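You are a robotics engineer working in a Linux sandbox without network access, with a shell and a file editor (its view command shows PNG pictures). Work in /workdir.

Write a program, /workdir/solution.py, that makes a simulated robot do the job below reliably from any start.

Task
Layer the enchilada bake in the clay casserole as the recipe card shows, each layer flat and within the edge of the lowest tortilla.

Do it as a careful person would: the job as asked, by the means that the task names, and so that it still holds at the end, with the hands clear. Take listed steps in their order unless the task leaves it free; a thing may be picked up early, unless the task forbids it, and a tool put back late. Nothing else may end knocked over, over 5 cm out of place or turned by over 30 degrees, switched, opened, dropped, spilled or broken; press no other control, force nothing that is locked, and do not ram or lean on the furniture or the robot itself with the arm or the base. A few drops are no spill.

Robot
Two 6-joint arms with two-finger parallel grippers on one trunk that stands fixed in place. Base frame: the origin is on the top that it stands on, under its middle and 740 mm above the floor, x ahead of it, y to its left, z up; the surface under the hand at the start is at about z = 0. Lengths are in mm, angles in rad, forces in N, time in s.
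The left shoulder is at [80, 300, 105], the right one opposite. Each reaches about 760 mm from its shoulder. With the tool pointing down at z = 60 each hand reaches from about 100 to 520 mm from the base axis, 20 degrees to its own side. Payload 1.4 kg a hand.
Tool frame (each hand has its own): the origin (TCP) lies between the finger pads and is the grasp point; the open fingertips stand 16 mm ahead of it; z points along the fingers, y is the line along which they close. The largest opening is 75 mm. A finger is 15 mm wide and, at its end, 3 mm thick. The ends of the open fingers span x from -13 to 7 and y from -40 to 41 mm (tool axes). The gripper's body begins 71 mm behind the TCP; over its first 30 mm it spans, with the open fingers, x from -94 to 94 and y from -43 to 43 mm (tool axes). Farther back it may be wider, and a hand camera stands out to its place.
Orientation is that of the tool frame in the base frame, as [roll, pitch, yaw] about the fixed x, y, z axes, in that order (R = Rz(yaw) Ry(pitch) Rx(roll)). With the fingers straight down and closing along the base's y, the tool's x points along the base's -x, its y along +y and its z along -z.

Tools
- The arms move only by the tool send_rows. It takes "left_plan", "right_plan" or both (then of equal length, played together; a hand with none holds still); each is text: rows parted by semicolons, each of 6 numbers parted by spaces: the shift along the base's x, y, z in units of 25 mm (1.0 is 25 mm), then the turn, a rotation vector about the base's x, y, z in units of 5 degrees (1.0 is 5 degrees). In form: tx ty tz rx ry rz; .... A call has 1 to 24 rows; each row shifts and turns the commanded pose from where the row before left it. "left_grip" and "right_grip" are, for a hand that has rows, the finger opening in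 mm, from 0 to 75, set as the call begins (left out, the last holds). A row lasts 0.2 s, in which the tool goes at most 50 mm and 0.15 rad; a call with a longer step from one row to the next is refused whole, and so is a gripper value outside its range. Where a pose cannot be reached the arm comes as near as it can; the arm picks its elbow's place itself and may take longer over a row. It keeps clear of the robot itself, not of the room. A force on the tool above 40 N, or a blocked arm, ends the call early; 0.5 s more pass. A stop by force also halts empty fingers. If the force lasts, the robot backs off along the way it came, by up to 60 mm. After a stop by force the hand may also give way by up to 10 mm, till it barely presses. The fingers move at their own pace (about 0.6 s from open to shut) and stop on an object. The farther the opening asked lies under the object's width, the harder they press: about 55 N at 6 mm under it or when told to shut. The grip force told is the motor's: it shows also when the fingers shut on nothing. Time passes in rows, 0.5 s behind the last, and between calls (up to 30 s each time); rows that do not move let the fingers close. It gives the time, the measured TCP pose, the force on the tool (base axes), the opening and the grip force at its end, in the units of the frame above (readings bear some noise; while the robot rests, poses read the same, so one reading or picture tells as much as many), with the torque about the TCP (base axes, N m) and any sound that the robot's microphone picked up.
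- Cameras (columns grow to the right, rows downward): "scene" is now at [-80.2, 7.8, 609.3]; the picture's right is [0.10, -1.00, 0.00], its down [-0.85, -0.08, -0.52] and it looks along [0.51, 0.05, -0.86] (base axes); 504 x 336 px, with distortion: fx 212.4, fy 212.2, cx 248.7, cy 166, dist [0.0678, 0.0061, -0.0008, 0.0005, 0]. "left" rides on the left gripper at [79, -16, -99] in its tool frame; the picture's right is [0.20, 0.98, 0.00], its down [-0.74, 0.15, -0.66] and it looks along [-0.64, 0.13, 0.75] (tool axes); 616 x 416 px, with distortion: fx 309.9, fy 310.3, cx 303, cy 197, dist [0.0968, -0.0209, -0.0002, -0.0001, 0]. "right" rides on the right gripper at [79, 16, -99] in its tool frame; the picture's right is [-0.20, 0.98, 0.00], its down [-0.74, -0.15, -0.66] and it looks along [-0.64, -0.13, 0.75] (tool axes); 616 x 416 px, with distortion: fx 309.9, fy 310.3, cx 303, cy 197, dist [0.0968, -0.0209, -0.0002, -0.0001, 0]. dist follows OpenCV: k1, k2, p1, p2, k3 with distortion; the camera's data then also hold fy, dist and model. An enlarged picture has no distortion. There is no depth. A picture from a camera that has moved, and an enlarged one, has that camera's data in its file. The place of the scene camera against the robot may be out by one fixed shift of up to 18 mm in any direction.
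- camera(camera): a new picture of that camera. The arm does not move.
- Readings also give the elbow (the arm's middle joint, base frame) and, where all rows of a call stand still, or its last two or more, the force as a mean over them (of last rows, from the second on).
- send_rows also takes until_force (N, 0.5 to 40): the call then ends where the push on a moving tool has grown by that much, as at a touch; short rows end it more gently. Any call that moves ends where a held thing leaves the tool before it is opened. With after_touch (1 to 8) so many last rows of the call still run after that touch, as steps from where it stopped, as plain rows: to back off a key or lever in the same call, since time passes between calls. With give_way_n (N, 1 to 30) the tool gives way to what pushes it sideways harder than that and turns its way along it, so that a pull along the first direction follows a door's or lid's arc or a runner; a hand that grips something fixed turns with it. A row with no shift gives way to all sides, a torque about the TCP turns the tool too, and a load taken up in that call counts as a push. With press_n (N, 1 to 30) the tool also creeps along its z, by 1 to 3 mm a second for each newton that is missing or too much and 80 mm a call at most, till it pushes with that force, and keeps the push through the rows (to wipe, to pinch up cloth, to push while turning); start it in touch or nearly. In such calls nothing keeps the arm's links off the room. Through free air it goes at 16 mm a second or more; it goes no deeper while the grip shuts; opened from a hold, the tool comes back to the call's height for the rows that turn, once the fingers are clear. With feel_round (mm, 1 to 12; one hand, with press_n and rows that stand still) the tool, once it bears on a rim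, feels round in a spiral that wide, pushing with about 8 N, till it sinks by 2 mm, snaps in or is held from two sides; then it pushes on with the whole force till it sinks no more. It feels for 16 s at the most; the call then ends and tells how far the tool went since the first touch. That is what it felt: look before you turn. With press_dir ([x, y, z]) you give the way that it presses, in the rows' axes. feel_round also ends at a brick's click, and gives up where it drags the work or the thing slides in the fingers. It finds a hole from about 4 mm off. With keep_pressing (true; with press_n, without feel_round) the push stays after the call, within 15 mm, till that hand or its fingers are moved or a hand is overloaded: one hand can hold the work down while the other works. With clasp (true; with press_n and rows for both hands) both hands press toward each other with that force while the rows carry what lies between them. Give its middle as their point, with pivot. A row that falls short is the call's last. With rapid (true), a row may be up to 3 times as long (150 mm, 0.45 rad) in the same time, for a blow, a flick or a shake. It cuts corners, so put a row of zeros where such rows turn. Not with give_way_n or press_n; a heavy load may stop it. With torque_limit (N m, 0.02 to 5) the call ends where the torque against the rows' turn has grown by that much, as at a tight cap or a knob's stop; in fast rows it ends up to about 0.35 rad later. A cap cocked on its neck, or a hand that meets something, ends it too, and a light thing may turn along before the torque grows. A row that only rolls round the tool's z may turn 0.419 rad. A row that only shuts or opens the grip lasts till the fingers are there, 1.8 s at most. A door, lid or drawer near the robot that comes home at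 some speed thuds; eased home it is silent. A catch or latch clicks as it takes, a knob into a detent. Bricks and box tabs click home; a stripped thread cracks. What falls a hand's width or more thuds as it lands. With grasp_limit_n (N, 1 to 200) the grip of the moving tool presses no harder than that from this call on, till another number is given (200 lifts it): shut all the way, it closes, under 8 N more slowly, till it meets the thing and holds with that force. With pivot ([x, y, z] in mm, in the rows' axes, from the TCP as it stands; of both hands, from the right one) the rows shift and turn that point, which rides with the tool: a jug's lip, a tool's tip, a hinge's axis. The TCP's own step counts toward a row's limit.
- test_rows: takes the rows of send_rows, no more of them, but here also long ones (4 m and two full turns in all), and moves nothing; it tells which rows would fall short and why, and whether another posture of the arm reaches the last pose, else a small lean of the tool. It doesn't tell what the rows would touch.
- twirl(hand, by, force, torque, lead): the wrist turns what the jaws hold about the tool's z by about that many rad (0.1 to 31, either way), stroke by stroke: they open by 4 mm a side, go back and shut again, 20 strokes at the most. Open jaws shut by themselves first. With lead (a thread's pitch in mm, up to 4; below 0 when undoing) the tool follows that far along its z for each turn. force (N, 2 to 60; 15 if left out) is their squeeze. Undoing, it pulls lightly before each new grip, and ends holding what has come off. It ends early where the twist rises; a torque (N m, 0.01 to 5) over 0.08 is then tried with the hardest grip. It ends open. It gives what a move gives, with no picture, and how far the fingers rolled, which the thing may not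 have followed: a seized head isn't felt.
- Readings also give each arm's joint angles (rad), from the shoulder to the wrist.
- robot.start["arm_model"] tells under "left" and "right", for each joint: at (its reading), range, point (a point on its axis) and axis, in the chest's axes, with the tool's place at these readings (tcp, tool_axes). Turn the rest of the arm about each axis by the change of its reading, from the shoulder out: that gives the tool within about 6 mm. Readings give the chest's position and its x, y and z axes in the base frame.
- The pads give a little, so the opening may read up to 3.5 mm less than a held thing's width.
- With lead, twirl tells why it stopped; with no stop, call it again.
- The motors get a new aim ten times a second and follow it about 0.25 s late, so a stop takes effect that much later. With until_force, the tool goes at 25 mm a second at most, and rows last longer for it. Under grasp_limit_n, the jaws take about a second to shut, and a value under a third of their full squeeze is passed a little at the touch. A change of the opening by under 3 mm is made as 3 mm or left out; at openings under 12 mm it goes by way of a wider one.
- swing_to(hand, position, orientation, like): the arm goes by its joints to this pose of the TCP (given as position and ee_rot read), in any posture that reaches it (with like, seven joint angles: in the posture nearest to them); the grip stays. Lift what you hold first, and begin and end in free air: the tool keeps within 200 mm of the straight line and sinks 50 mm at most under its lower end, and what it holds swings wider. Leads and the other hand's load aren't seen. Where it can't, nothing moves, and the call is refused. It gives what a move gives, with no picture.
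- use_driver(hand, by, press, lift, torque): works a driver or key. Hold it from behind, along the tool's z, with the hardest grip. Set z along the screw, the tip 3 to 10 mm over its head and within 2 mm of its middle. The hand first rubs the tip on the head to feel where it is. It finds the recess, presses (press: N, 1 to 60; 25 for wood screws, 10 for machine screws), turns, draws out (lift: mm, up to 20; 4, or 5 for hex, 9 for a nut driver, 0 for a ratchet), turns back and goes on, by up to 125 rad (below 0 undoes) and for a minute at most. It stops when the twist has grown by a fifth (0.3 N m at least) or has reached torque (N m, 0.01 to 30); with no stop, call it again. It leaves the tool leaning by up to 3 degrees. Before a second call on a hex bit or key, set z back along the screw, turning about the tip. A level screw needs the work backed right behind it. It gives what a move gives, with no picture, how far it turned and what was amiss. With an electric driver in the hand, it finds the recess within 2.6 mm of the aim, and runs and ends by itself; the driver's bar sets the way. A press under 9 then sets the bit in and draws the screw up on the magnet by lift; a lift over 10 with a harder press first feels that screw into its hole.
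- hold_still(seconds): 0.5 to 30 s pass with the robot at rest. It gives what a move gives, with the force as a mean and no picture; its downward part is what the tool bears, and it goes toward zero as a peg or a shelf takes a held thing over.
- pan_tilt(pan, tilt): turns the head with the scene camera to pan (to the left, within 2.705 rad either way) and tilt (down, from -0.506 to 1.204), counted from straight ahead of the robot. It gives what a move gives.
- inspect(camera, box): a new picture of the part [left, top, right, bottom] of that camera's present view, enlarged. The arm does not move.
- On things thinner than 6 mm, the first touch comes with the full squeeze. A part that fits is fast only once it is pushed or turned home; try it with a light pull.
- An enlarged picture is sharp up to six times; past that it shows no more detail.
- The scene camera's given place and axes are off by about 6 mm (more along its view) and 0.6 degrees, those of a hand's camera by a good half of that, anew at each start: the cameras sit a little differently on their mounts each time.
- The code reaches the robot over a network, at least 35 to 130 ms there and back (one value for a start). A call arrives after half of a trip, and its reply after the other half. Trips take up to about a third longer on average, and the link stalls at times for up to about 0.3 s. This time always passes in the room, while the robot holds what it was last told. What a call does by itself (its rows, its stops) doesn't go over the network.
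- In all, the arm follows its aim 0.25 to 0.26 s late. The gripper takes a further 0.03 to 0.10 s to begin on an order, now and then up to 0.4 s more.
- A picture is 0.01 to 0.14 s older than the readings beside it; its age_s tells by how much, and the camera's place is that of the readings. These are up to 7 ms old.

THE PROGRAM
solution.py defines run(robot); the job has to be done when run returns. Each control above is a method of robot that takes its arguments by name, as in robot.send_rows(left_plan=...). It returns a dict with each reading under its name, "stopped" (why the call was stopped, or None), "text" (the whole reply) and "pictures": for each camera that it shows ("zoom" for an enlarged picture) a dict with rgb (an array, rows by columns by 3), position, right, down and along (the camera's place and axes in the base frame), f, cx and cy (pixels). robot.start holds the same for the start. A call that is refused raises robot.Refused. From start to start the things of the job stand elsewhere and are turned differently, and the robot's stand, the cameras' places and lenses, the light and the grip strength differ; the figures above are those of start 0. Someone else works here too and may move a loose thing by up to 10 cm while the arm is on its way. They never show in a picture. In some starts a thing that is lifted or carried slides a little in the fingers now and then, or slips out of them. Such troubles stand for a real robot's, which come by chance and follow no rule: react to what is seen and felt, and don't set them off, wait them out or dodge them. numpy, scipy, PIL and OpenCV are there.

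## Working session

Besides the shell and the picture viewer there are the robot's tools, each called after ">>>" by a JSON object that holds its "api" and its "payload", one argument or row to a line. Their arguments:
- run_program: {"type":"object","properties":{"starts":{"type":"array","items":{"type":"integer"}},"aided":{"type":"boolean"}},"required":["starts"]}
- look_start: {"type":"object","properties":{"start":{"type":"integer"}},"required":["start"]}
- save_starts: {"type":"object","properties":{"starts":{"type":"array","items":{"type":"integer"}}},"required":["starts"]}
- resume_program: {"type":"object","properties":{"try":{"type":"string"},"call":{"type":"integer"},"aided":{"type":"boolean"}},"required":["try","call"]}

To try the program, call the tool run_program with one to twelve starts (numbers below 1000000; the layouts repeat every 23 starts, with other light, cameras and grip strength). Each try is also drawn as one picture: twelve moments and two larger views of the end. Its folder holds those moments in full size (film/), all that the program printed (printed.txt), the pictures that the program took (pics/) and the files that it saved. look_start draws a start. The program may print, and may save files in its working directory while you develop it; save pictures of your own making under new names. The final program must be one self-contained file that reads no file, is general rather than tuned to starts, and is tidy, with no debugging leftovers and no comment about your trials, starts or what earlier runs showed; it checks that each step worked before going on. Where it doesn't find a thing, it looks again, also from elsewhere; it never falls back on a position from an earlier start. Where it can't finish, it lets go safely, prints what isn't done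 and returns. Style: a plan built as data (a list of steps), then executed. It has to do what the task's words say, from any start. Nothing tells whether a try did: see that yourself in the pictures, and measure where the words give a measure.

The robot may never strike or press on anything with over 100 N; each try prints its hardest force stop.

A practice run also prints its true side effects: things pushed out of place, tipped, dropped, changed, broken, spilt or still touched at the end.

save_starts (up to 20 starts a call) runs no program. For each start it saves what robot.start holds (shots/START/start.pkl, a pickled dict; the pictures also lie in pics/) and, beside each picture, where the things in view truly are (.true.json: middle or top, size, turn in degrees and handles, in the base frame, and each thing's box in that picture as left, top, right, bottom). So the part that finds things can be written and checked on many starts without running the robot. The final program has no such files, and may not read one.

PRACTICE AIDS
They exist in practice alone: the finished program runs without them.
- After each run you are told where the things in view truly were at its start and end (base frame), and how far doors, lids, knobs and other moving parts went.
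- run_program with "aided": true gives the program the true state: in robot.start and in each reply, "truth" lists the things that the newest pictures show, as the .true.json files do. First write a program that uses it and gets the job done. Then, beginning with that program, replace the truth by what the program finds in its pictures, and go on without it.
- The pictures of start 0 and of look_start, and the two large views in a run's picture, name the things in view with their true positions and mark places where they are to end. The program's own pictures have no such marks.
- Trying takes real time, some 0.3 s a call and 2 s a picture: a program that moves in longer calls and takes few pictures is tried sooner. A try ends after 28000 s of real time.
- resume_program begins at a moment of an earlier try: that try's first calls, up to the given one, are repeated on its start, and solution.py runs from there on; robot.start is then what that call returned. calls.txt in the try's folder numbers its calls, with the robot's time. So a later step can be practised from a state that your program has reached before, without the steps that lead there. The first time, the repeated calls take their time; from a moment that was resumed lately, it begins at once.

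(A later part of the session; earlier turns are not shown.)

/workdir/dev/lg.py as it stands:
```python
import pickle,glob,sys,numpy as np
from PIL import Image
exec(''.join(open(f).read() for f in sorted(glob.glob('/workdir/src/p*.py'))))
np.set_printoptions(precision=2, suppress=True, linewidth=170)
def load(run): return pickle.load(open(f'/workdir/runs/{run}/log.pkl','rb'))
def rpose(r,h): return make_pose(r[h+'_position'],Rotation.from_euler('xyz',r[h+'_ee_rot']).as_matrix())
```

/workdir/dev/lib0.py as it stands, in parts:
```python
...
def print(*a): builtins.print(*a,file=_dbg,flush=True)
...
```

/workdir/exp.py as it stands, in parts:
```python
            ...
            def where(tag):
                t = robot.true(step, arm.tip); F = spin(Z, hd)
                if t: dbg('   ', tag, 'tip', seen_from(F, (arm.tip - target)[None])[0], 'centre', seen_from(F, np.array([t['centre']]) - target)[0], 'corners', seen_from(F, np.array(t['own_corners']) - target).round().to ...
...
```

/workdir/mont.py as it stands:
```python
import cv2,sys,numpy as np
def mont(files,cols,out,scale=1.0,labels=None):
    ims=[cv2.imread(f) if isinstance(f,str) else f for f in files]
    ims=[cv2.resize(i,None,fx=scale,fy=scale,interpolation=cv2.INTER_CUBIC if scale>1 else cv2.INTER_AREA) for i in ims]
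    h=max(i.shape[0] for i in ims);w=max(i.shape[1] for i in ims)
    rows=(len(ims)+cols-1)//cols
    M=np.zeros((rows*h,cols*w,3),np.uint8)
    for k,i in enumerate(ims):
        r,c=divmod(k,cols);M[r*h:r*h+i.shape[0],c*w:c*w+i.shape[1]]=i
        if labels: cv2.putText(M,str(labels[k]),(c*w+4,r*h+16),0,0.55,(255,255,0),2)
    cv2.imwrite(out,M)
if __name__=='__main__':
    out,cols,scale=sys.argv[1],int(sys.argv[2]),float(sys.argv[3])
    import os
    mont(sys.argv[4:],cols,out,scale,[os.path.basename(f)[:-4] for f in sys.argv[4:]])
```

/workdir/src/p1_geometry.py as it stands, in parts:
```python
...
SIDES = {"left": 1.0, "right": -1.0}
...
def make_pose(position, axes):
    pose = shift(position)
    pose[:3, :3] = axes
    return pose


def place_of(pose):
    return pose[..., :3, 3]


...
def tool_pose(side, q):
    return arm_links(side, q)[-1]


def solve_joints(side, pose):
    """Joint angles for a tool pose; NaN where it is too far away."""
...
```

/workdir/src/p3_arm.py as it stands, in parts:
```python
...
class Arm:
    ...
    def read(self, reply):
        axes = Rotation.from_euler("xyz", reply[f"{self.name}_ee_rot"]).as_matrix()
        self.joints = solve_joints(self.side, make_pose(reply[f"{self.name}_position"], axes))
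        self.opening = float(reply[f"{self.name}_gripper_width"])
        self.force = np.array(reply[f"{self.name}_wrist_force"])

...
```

```bash
cd /workdir; ls runs/011_start12/film | head -30; python3 mont.py tmp/a.png 2 1.0 $(ls runs/011_start12/film/*.png | sed -n '4p;5p;8p;9p')
```

```text
00_0s.png
01_16s.png
02_40s.png
03_56s.png
04_72s.png
05_96s.png
06_107s.png
07_130s.png
08_146s.png
09_165s.png
10_197s.png
11_211s.png
```

View /workdir/tmp/a.png

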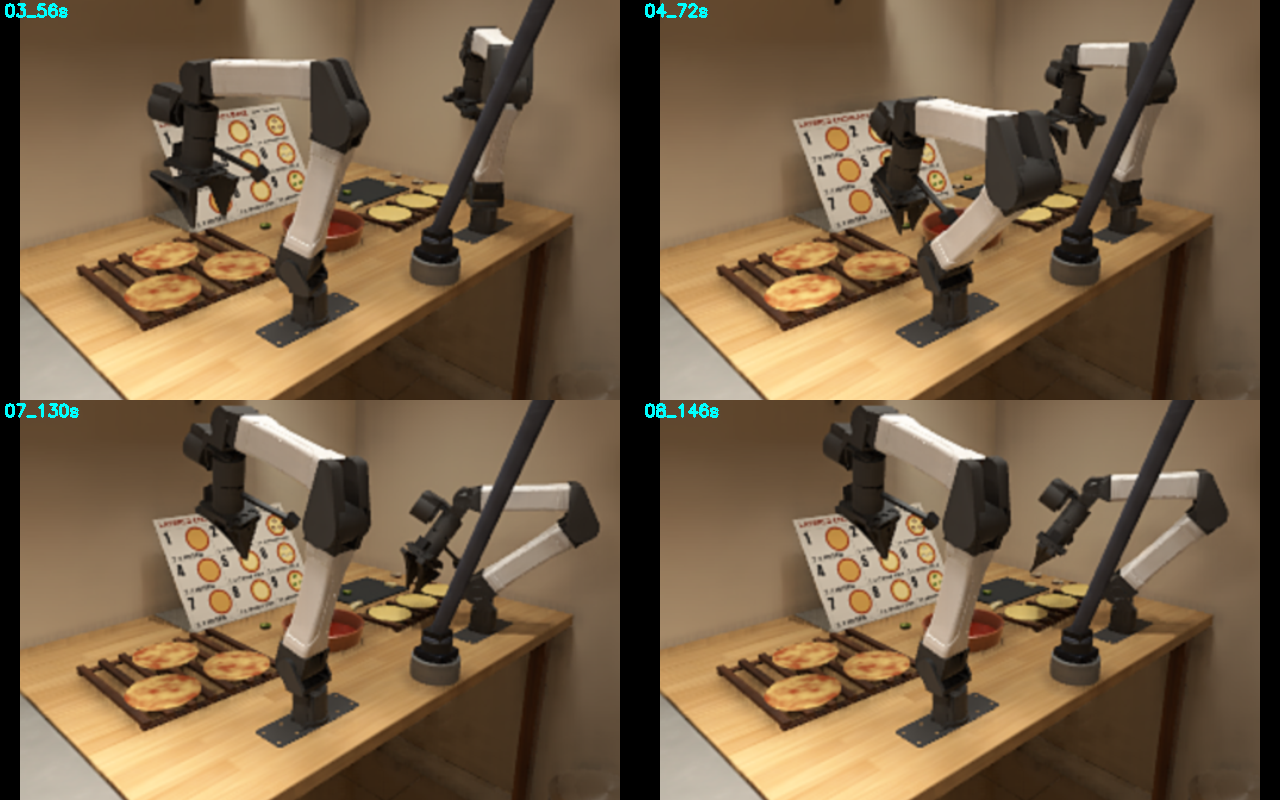

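```bash
cd /workdir; cat > an13.py <<'E'
exec(open('dev/lg.py').read())
ims=[]
for run in ('011_start0','011_start7','011_start4','011_start12'):
    st,calls=load(run); tag=None; n=0
    for i,(name,kw,t,r) in enumerate(calls):
        if name=='camera' and t!=tag and t in('tort','chee'):
            ims.append(f"runs/{run}/pics/{i+1:03d}_{kw['camera']}.png")
        if name=='camera': tag=t
print(' '.join(ims))
E
python3 mont.py tmp/a.png 3 0.7 $(python3 an13.py)
```

```text
[ WARN:0@0.017] global loadsave.cpp:275 findDecoder imread_('runs/011_start0/pics/039_left.png'): can't open/read file: check file path/integrity
[ WARN:0@0.017] global loadsave.cpp:275 findDecoder imread_('runs/011_start0/pics/059_right.png'): can't open/read file: check file path/integrity
[ WARN:0@0.017] global loadsave.cpp:275 findDecoder imread_('runs/011_start7/pics/039_left.png'): can't open/read file: check file path/integrity
[ WARN:0@0.017] global loadsave.cpp:275 findDecoder imread_('runs/011_start7/pics/072_right.png'): can't open/read file: check file path/integrity
[ WARN:0@0.017] global loadsave.cpp:275 findDecoder imread_('runs/011_start4/pics/039_left.png'): can't open/read file: check file path/integrity
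[ WARN:0@0.017] global loadsave.cpp:275 findDecoder imread_('runs/011_start4/pics/058_right.png'): can't open/read file: check file path/integrity
[ WARN:0@0.017] global loadsave.cpp:275 findDecoder imread_('runs/011_start4/pics/159_left.png'): can't open/read file: check file path/integrity
[ WARN:0@0.017] global loadsave.cpp:275 findDecoder imread_('runs/011_start4/pics/191_right.png'): can't open/read file: check file path/integrity
[ WARN:0@0.017] global loadsave.cpp:275 findDecoder imread_('runs/011_start4/pics/290_left.png'): can't open/read file: check file path/integrity
[ WARN:0@0.030] global loadsave.cpp:275 findDecoder imread_('runs/011_start12/pics/038_left.png'): can't open/read file: check file path/integrity
[ WARN:0@0.030] global loadsave.cpp:275 findDecoder imread_('runs/011_start12/pics/064_right.png'): can't open/read file: check file path/integrity
Traceback (most recent call last):
  File "/workdir/mont.py", line 15, in <module>
    mont(sys.argv[4:],cols,out,scale,[os.path.basename(f)[:-4] for f in sys.argv[4:]])
    ~~~~^^^^^^^^^^^^^^^^^^^^^^^^^^^^^^^^^^^^^^^^^^^^^^^^^^^^^^^^^^^^^^^^^^^^^^^^^^^^^^
  File "/workdir/mont.py", line 4, in mont
    ims=[cv2.resize(i,None,fx=scale,fy=scale,interpolation=cv2.INTER_CUBIC if scale>1 else cv2.INTER_AREA) for i in ims]
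         ~~~~~~~~~~^^^^^^^^^^^^^^^^^^^^^^^^^^^^^^^^^^^^^^^^^^^^^^^^^^^^^^^^^^^^^^^^^^^^^^^^^^^^^^^^^^^^^^^
cv2.error: OpenCV(4.12.0) /io/opencv/modules/imgproc/src/resize.cpp:4208: error: (-215:Assertion failed) !ssize.empty() in function 'resize'
```

View /workdir/tmp/a.png

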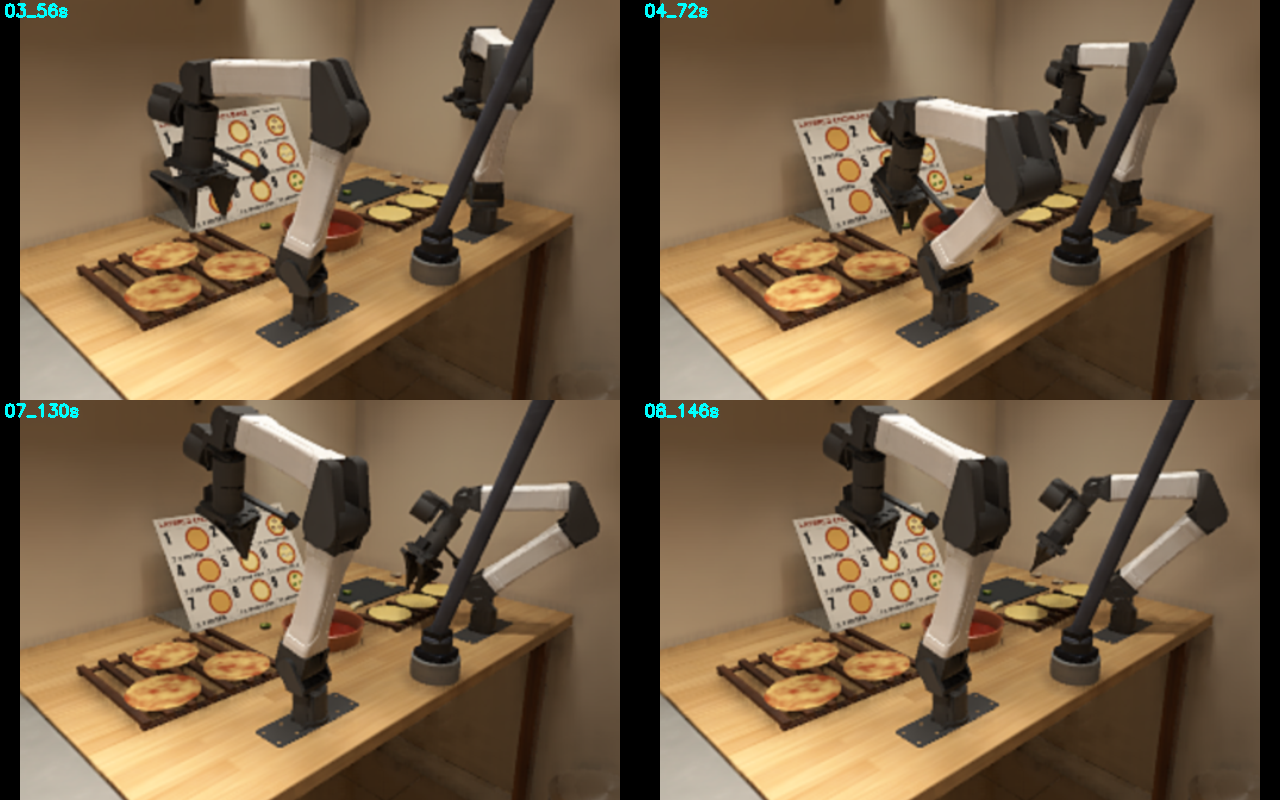

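```bash
cd /workdir; ls runs/011_start0/pics | grep png | tr '\n' ' '; head -20 runs/011_start0/calls.txt | cut -c1-120; python3 - <<'E'
exec(open('dev/lg.py').read())
st,calls=load('011_start0'); print([(i+1,c[1]['camera']) for i,c in enumerate(calls) if c[0] in('camera','inspect')])
E
```

```text
000_left.png 000_right.png 000_scene.png 003_left.png 007_left.png 010_left.png 015_left.png 019_left.png 022_right.png 026_right.png 029_right.png 034_right.png 038_right.png 047_left.png 052_left.png 062_left.png 065_left.png 071_right.png 076_right.png 085_right.png 088_right.png 1 1.8 s send_rows
2 2.6 s send_rows
3 2.7 s camera
4 5.7 s send_rows
5 6.5 s send_rows
6 6.6 s camera
7 9.6 s send_rows
8 10.4 s send_rows
9 10.5 s camera
10 15.9 s send_rows
11 18.5 s send_rows
12 19.3 s send_rows
13 19.4 s camera
14 22.4 s send_rows
15 23.1 s send_rows
16 23.2 s camera
17 25.0 s send_rows
18 25.8 s send_rows
19 25.9 s camera
20 29.0 s send_rows
[(3, 'left'), (6, 'left'), (9, 'left'), (13, 'left'), (16, 'left'), (19, 'right'), (22, 'right'), (25, 'right'), (29, 'right'), (32, 'right'), (39, 'left'), (43, 'left'), (51, 'left'), (54, 'left'), (59, 'right'), (63, 'right'), (71, 'right'), (74, 'right')]
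```

```bash
cd /workdir; cat >> dev/lg.py <<'E'
def pics(run,calls):
    fs=[f for f in sorted(glob.glob(f'/workdir/runs/{run}/pics/*.png'),key=lambda f:int(f.split('/')[-1].split('_')[0])) if '/000_' not in f]
    idx=[i for i,c in enumerate(calls) if c[3].get('pictures')]
    assert len(fs)==len(idx),(len(fs),len(idx))
    return dict(zip(idx,fs))
E
cat > an13.py <<'E'
exec(open('dev/lg.py').read())
ims=[]
for run in ('011_start0','011_start7','011_start4','011_start12'):
    st,calls=load(run); tag=None; n=0; F=pics(run,calls)
    for i,(name,kw,t,r) in enumerate(calls):
        if name=='camera' and t!=tag and t in('tort','chee'): ims.append(F[i])
        if name=='camera': tag=t
print(' '.join(ims))
E
python3 mont.py tmp/a.png 3 0.7 $(python3 an13.py)
```

```text
(no output)
```

View /workdir/tmp/a.png

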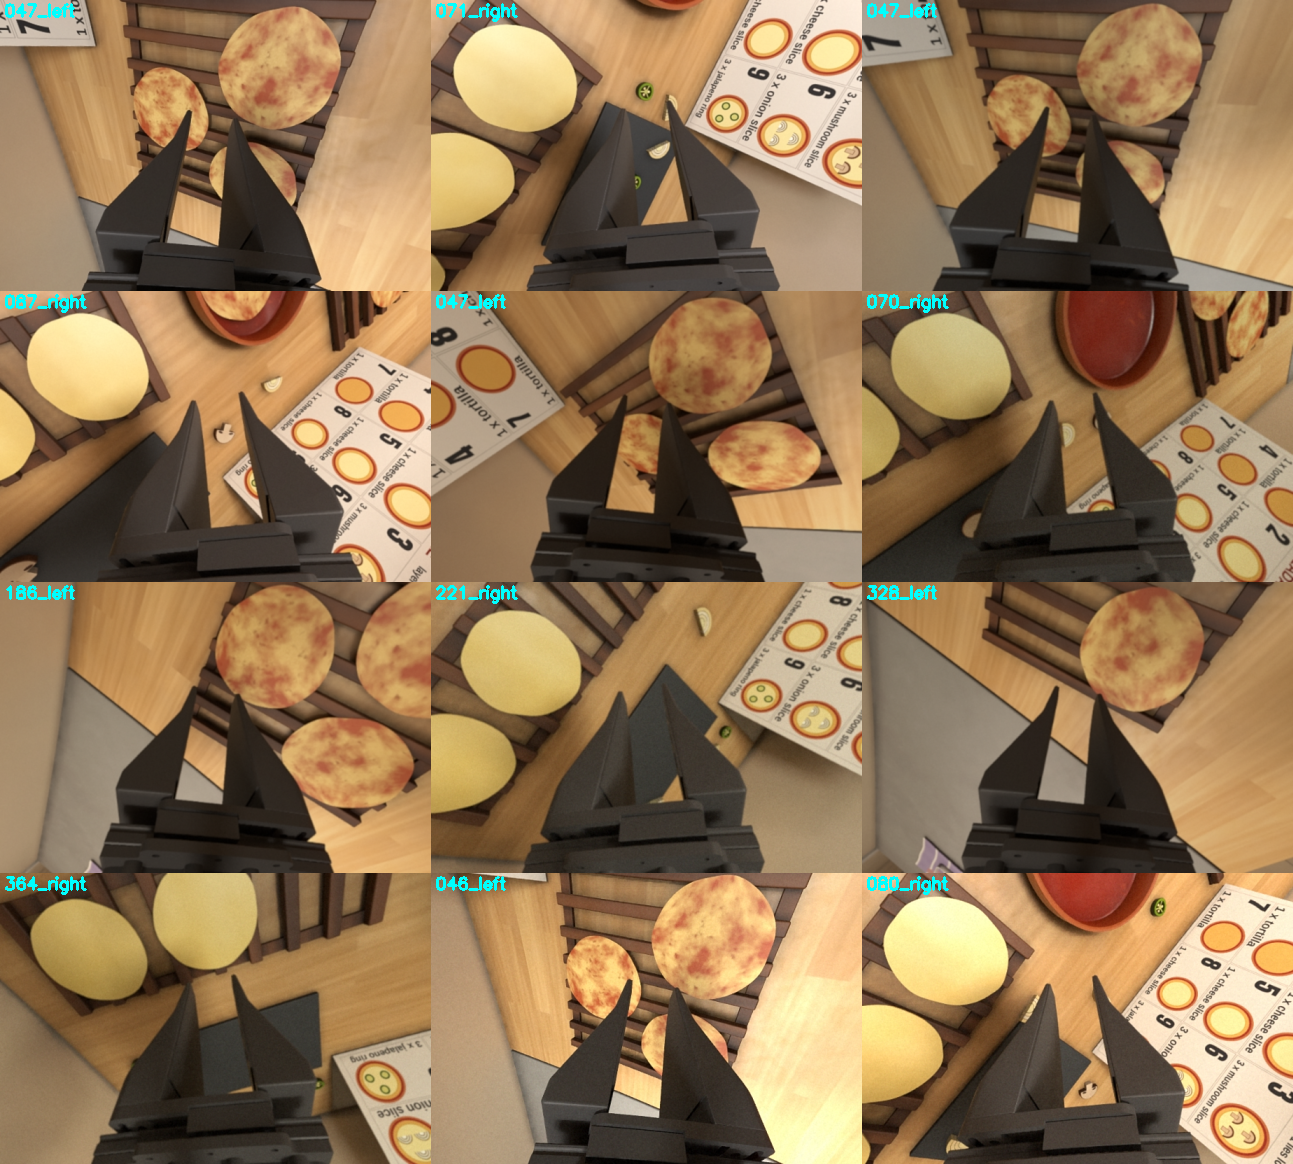

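```bash
cd /workdir; cat > an14.py <<'E'
exec(open('dev/lg.py').read())
def track(run):
    st,calls=load(run); cmd={h:rpose(st,h) for h in SIDES}; out=[]
    for i,(name,kw,t,r) in enumerate(calls):
        if name!='send_rows': continue
        for h in SIDES:
            if h+'_plan' in kw:
                P=cmd[h]
                for row in kw[h+'_plan'].split(';'):
                    v=np.array(row.split(),float); P=make_pose(place_of(P)+25*v[:3],Rotation.from_rotvec(v[3:]*5,degrees=True).as_matrix()@P[:3,:3])
                cmd[h]=P
                out.append((i,h,t,len(kw[h+'_plan'].split(';')),kw.get(h+'_grip'),solve_joints(SIDES[h],P),solve_joints(SIDES[h],rpose(r,h)),r))
    return out
np.set_printoptions(precision=0)
T=track('011_start4')
for k,o in enumerate(T):
    if o[4]==0 and o[2] in('tort',) :
        print()
        for j in range(k-7,k+1):
            i,h,t,n,g,a,q,r=T[j]; print(i,h,n,g,'dq',(q-T[j-1][6])*1000,'daim',(a-T[j-1][5])*1000,'aim-q',(a-q)*1000,np.array(r[h+'_wrist_force']))
E
python3 an14.py
```

```text
41 left 3 None dq [ -11.   -5.  118. -101.  -15.    7.] daim [ -17.    1.  121. -108.  -20.    8.] aim-q [  3.   5.  12. -15.   0.   5.] [1. 1. 2.]
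42 left 1 None dq [-2. -0. -0.  1. -1. -1.] daim [0. 0. 0. 0. 0. 0.] aim-q [  5.   5.  12. -16.   1.   6.] [ 0. -3.  2.]
44 left 2 None dq [ -3.  33.  30. -49.  -0.  -0.] daim [-22.  48.  30. -52. -11. -25.] aim-q [-15.  20.  13. -20. -10. -19.] [-1. -3.  4.]
45 left 1 None dq [-16.  10.  -0.  -7. -10. -14.] daim [ -6.   7.   2. -10.   0.  -8.] aim-q [ -5.  16.  15. -22.   0. -13.] [-2. -2.  2.]
46 left 4 None dq [ -12.   60.   27. -134.   -4.  -16.] daim [  -7.   60.   45. -101.    1.   -3.] aim-q [ 0. 16. 32. 11.  5. -0.] [-3.  1. 11.]
47 left 1 None dq [  6. -10.   8.  -6.   5.  -3.] daim [ 9.  3. 13. 20. -0.  0.] aim-q [ 3. 28. 38. 37.  0.  2.] [-5. -1.  4.]
48 left 1 None dq [-0. -1.  0.  0. -0. -0.] daim [0. 0. 0. 0. 0. 0.] aim-q [ 3. 29. 37. 37.  0.  3.] [-4.  0.  8.]
50 left 2 0.0 dq [ 5. 10. 13. 11.  4. -3.] daim [0. 0. 0. 0. 0. 0.] aim-q [-1. 19. 25. 26. -4.  5.] [2. 0. 5.]

163 left 2 None dq [  9.  40.  -4. -24.   5.  -2.] daim [  7.  43. -23. -29.   1. -14.] aim-q [  9.  13. -15. -15.   8.  -5.] [-3.  0. -0.]
164 left 1 None dq [  1.   4.  -6. -13.  -1.  -1.] daim [ 3.  0. -5. -7. -0. -0.] aim-q [ 11.   9. -14.  -8.   9.  -3.] [-3. -0. -1.]
165 left 1 None dq [  0. -10.   4.  10.  -1.  -2.] daim [  2. -22.  25.  22.   0.   0.] aim-q [13. -2.  7.  3. 10. -1.] [4. 3. 0.]
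166 left 1 None dq [ 3.  2. -1.  0.  2. -1.] daim [  0.  20. -19. -14.  -0.  -0.] aim-q [ 10.  15. -11. -11.   8.  -1.] [-4. -0.  0.]
167 left 4 None dq [  3.  73.   0. -78.   7.   8.] daim [  4.  71.  13. -73.   6.  21.] aim-q [12. 14.  2. -6.  6. 13.] [-1.  2.  2.]
168 left 1 None dq [ 5.  0. -0.  1.  9.  5.] daim [ 6.  0. -0. -0. -0. -0.] aim-q [12. 14.  3. -7. -3.  8.] [0. 2. 2.]
169 left 1 None dq [-0. -1.  2. -3. -1. -1.] daim [0. 0. 0. 0. 0. 0.] aim-q [13. 15.  1. -3. -2.  8.] [-1.  1.  2.]
171 left 2 0.0 dq [ 1.  3. -2.  2. -0. -0.] daim [0. 0. 0. 0. 0. 0.] aim-q [12. 12.  3. -5. -2.  9.] [-1.  0.  2.]

294 left 2 None dq [ 26.  22.  22. -45.  11.  22.] daim [ 24.  23.  21. -42.  11.  21.] aim-q [13.  1. 10. -5. 13. 12.] [-2.  1.  2.]
295 left 1 None dq [ 1. -4.  0. 10.  2. -0.] daim [  6. -22.  -0.  15.   5.   0.] aim-q [ 18. -18.  10.   0.  17.  13.] [ 0.  1. -2.]
296 left 1 None dq [  4. -12.  -5.  -4.   4.  -1.] daim [  0.  -8. -20. -14.   4.  -0.] aim-q [ 14. -14.  -5. -10.  17.  14.] [-2. -2. -2.]
297 left 1 None dq [ 7. 13.  0. -2.  9.  7.] daim [ 0. 28. 19. -3. -0.  0.] aim-q [  7.   2.  13. -11.   8.   7.] [-2.  1.  2.]
298 left 3 None dq [  27.   49.   24. -100.    6.   31.] daim [ 35.  55.  33. -95.  13.  36.] aim-q [14.  8. 22. -5. 15. 12.] [-1.  1.  6.]
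299 left 1 None dq [  3.  -8.   8. -11.   3.   1.] daim [  6. -22.  10.   0.   7.   0.] aim-q [17. -6. 24.  5. 20. 11.] [-1.  3.  3.]
300 left 1 None dq [ 0.  0.  0. -1.  0.  0.] daim [0. 0. 0. 0. 0. 0.] aim-q [17. -7. 23.  6. 20. 11.] [-2.  3.  3.]
302 left 2 0.0 dq [ 0. -0.  1.  1.  2. -0.] daim [0. 0. 0. 0. 0. 0.] aim-q [17. -6. 22.  5. 18. 11.] [-2.  4.  2.]
```

```bash
cd /workdir; cat >> dev/lg.py <<'E'
def track(run):
    st,calls=load(run); cmd={h:rpose(st,h) for h in SIDES}; out=[]; ok={h:True for h in SIDES}
    for i,(name,kw,t,r) in enumerate(calls):
        if name!='send_rows': continue
        for h in SIDES:
            if h+'_plan' in kw:
                P=cmd[h]; Ps=[P]
                for row in kw[h+'_plan'].split(';'):
                    v=np.array(row.split(),float); P=make_pose(place_of(P)+25*v[:3],Rotation.from_rotvec(v[3:]*5,degrees=True).as_matrix()@P[:3,:3]); Ps.append(P)
                cmd[h]=P
                if 'short' in r['text']: ok[h]=False
                if r['stopped']: cmd[h]=rpose(r,h); ok[h]=True; continue
                if ok[h]: out.append(dict(i=i,h=h,tag=t,grip=kw.get(h+'_grip'),A=solve_joints(SIDES[h],np.array(Ps)),q=solve_joints(SIDES[h],rpose(r,h)),r=r))
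    return out
E
cat > an14.py <<'E'
exec(open('dev/lg.py').read())
np.set_printoptions(precision=0)
for run in ('011_start4','011_start7','011_start12','011_start0'):
  for h in SIDES:
    T=[t for t in track(run) if t['h']==h]; R=[]
    for a,b in zip(T,T[1:]):
        A=b['A']; 
        if len(A)<4 or place_of(tool_pose(SIDES[h],b['q']))[2]<35: continue
        d=A[-1]-A[-4]; ok=(abs(d)>.03)&(np.sign(A[-1]-A[-2])==np.sign(d))
        R.append(np.where(ok,[np.sign(d),(A[-1]-b['q'])*1000],np.nan))
    R=np.array(R); print(run,h)
    for s in (1,-1):
        v=np.where(R[:,0]==s,R[:,1],np.nan); print('   ',s,'mean',np.nanmean(v,0),'sd',np.nanstd(v,0),'n',np.isfinite(v).sum(0))
E
python3 an14.py 2>/dev/null
```

```text
011_start4 left
    1 mean [ 8.  9.  9.  5. 13.  7.] sd [5. 5. 2. 3. 3. 5.] n [ 4  9 13  7  4 10]
    -1 mean [ -2.  -5. -16.  -9.  -6.  -3.] sd [4. 4. 4. 3. 3. 5.] n [ 8  6 10  6  5 10]
011_start4 right
    1 mean [ 4. 16. 11. 13.  9.  8.] sd [2. 8. 4. 9. 3. 4.] n [10 17 13 10  6 13]
    -1 mean [ -4. -11. -20.  -9. -12.  -6.] sd [ 3.  6. 14.  6.  4.  4.] n [ 8  6 18 10  6 10]
011_start7 left
    1 mean [ 5.  8.  3. 14.  8.  8.] sd [1. 1. 1. 2. 0. 6.] n [2 2 4 3 1 7]
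    -1 mean [ -5.  -7. -18.  -1. -11.  -9.] sd [2. 0. 1. 0. 1. 3.] n [5 2 4 1 3 5]
011_start7 right
    1 mean [ 7. 11.  6. 10. 12. 11.] sd [1. 1. 3. 2. 3. 2.] n [3 3 5 4 3 6]
    -1 mean [ -2.  -5. -15.  -6. -10.  -6.] sd [2. 4. 3. 5. 3. 3.] n [3 3 5 4 2 6]
011_start12 left
    1 mean [nan nan nan nan nan  7.] sd [nan nan nan nan nan  4.] n [0 0 0 0 0 5]
    -1 mean [ -7.  nan  nan  nan -12. -12.] sd [ 0. nan nan nan  0.  1.] n [1 0 0 0 1 3]
011_start12 right
    1 mean [ 4. 23.  8. 11.  8. 12.] sd [ 1. 31.  1.  6.  1. 12.] n [4 9 2 4 3 8]
    -1 mean [ -5.  -4. -14.  -8. -11. -20.] sd [ 0.  1. 10.  6.  3. 36.] n [3 2 7 6 6 8]
011_start0 left
    1 mean [nan nan  3. nan nan  6.] sd [nan nan  0. nan nan  3.] n [0 0 1 0 0 5]
    -1 mean [ -8.  nan  nan  nan -13. -13.] sd [ 3. nan nan nan  0.  5.] n [2 0 0 0 1 3]
011_start0 right
    1 mean [13.  9. 12.  6. 20.  7.] sd [ 5. 10.  2.  1.  0.  5.] n [2 3 2 2 1 6]
    -1 mean [ -8.  -5.  -7.  -3.  -8. -10.] sd [ 2.  0.  2. 12.  0.  3.] n [2 1 2 4 1 4]
```

```bash
cd /workdir; cat > an13.py <<'E'
exec(open('dev/lg.py').read())
ims=[]
for run,tags,sel in (('011_start12',('mush',),[0,1,2]),('011_start4',('mush',),[0,1,2,4,5,12]),('011_start4',('onio',),[4,5,12])):
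    st,calls=load(run); F=pics(run,calls)
    L=[F[i] for i,c in enumerate(calls) if c[0]=='camera' and c[2] in tags]; ims+=[L[k] for k in sel]
print(' '.join(ims))
E
python3 mont.py tmp/a.png 3 0.72 $(python3 an13.py)
```

```text
(no output)
```

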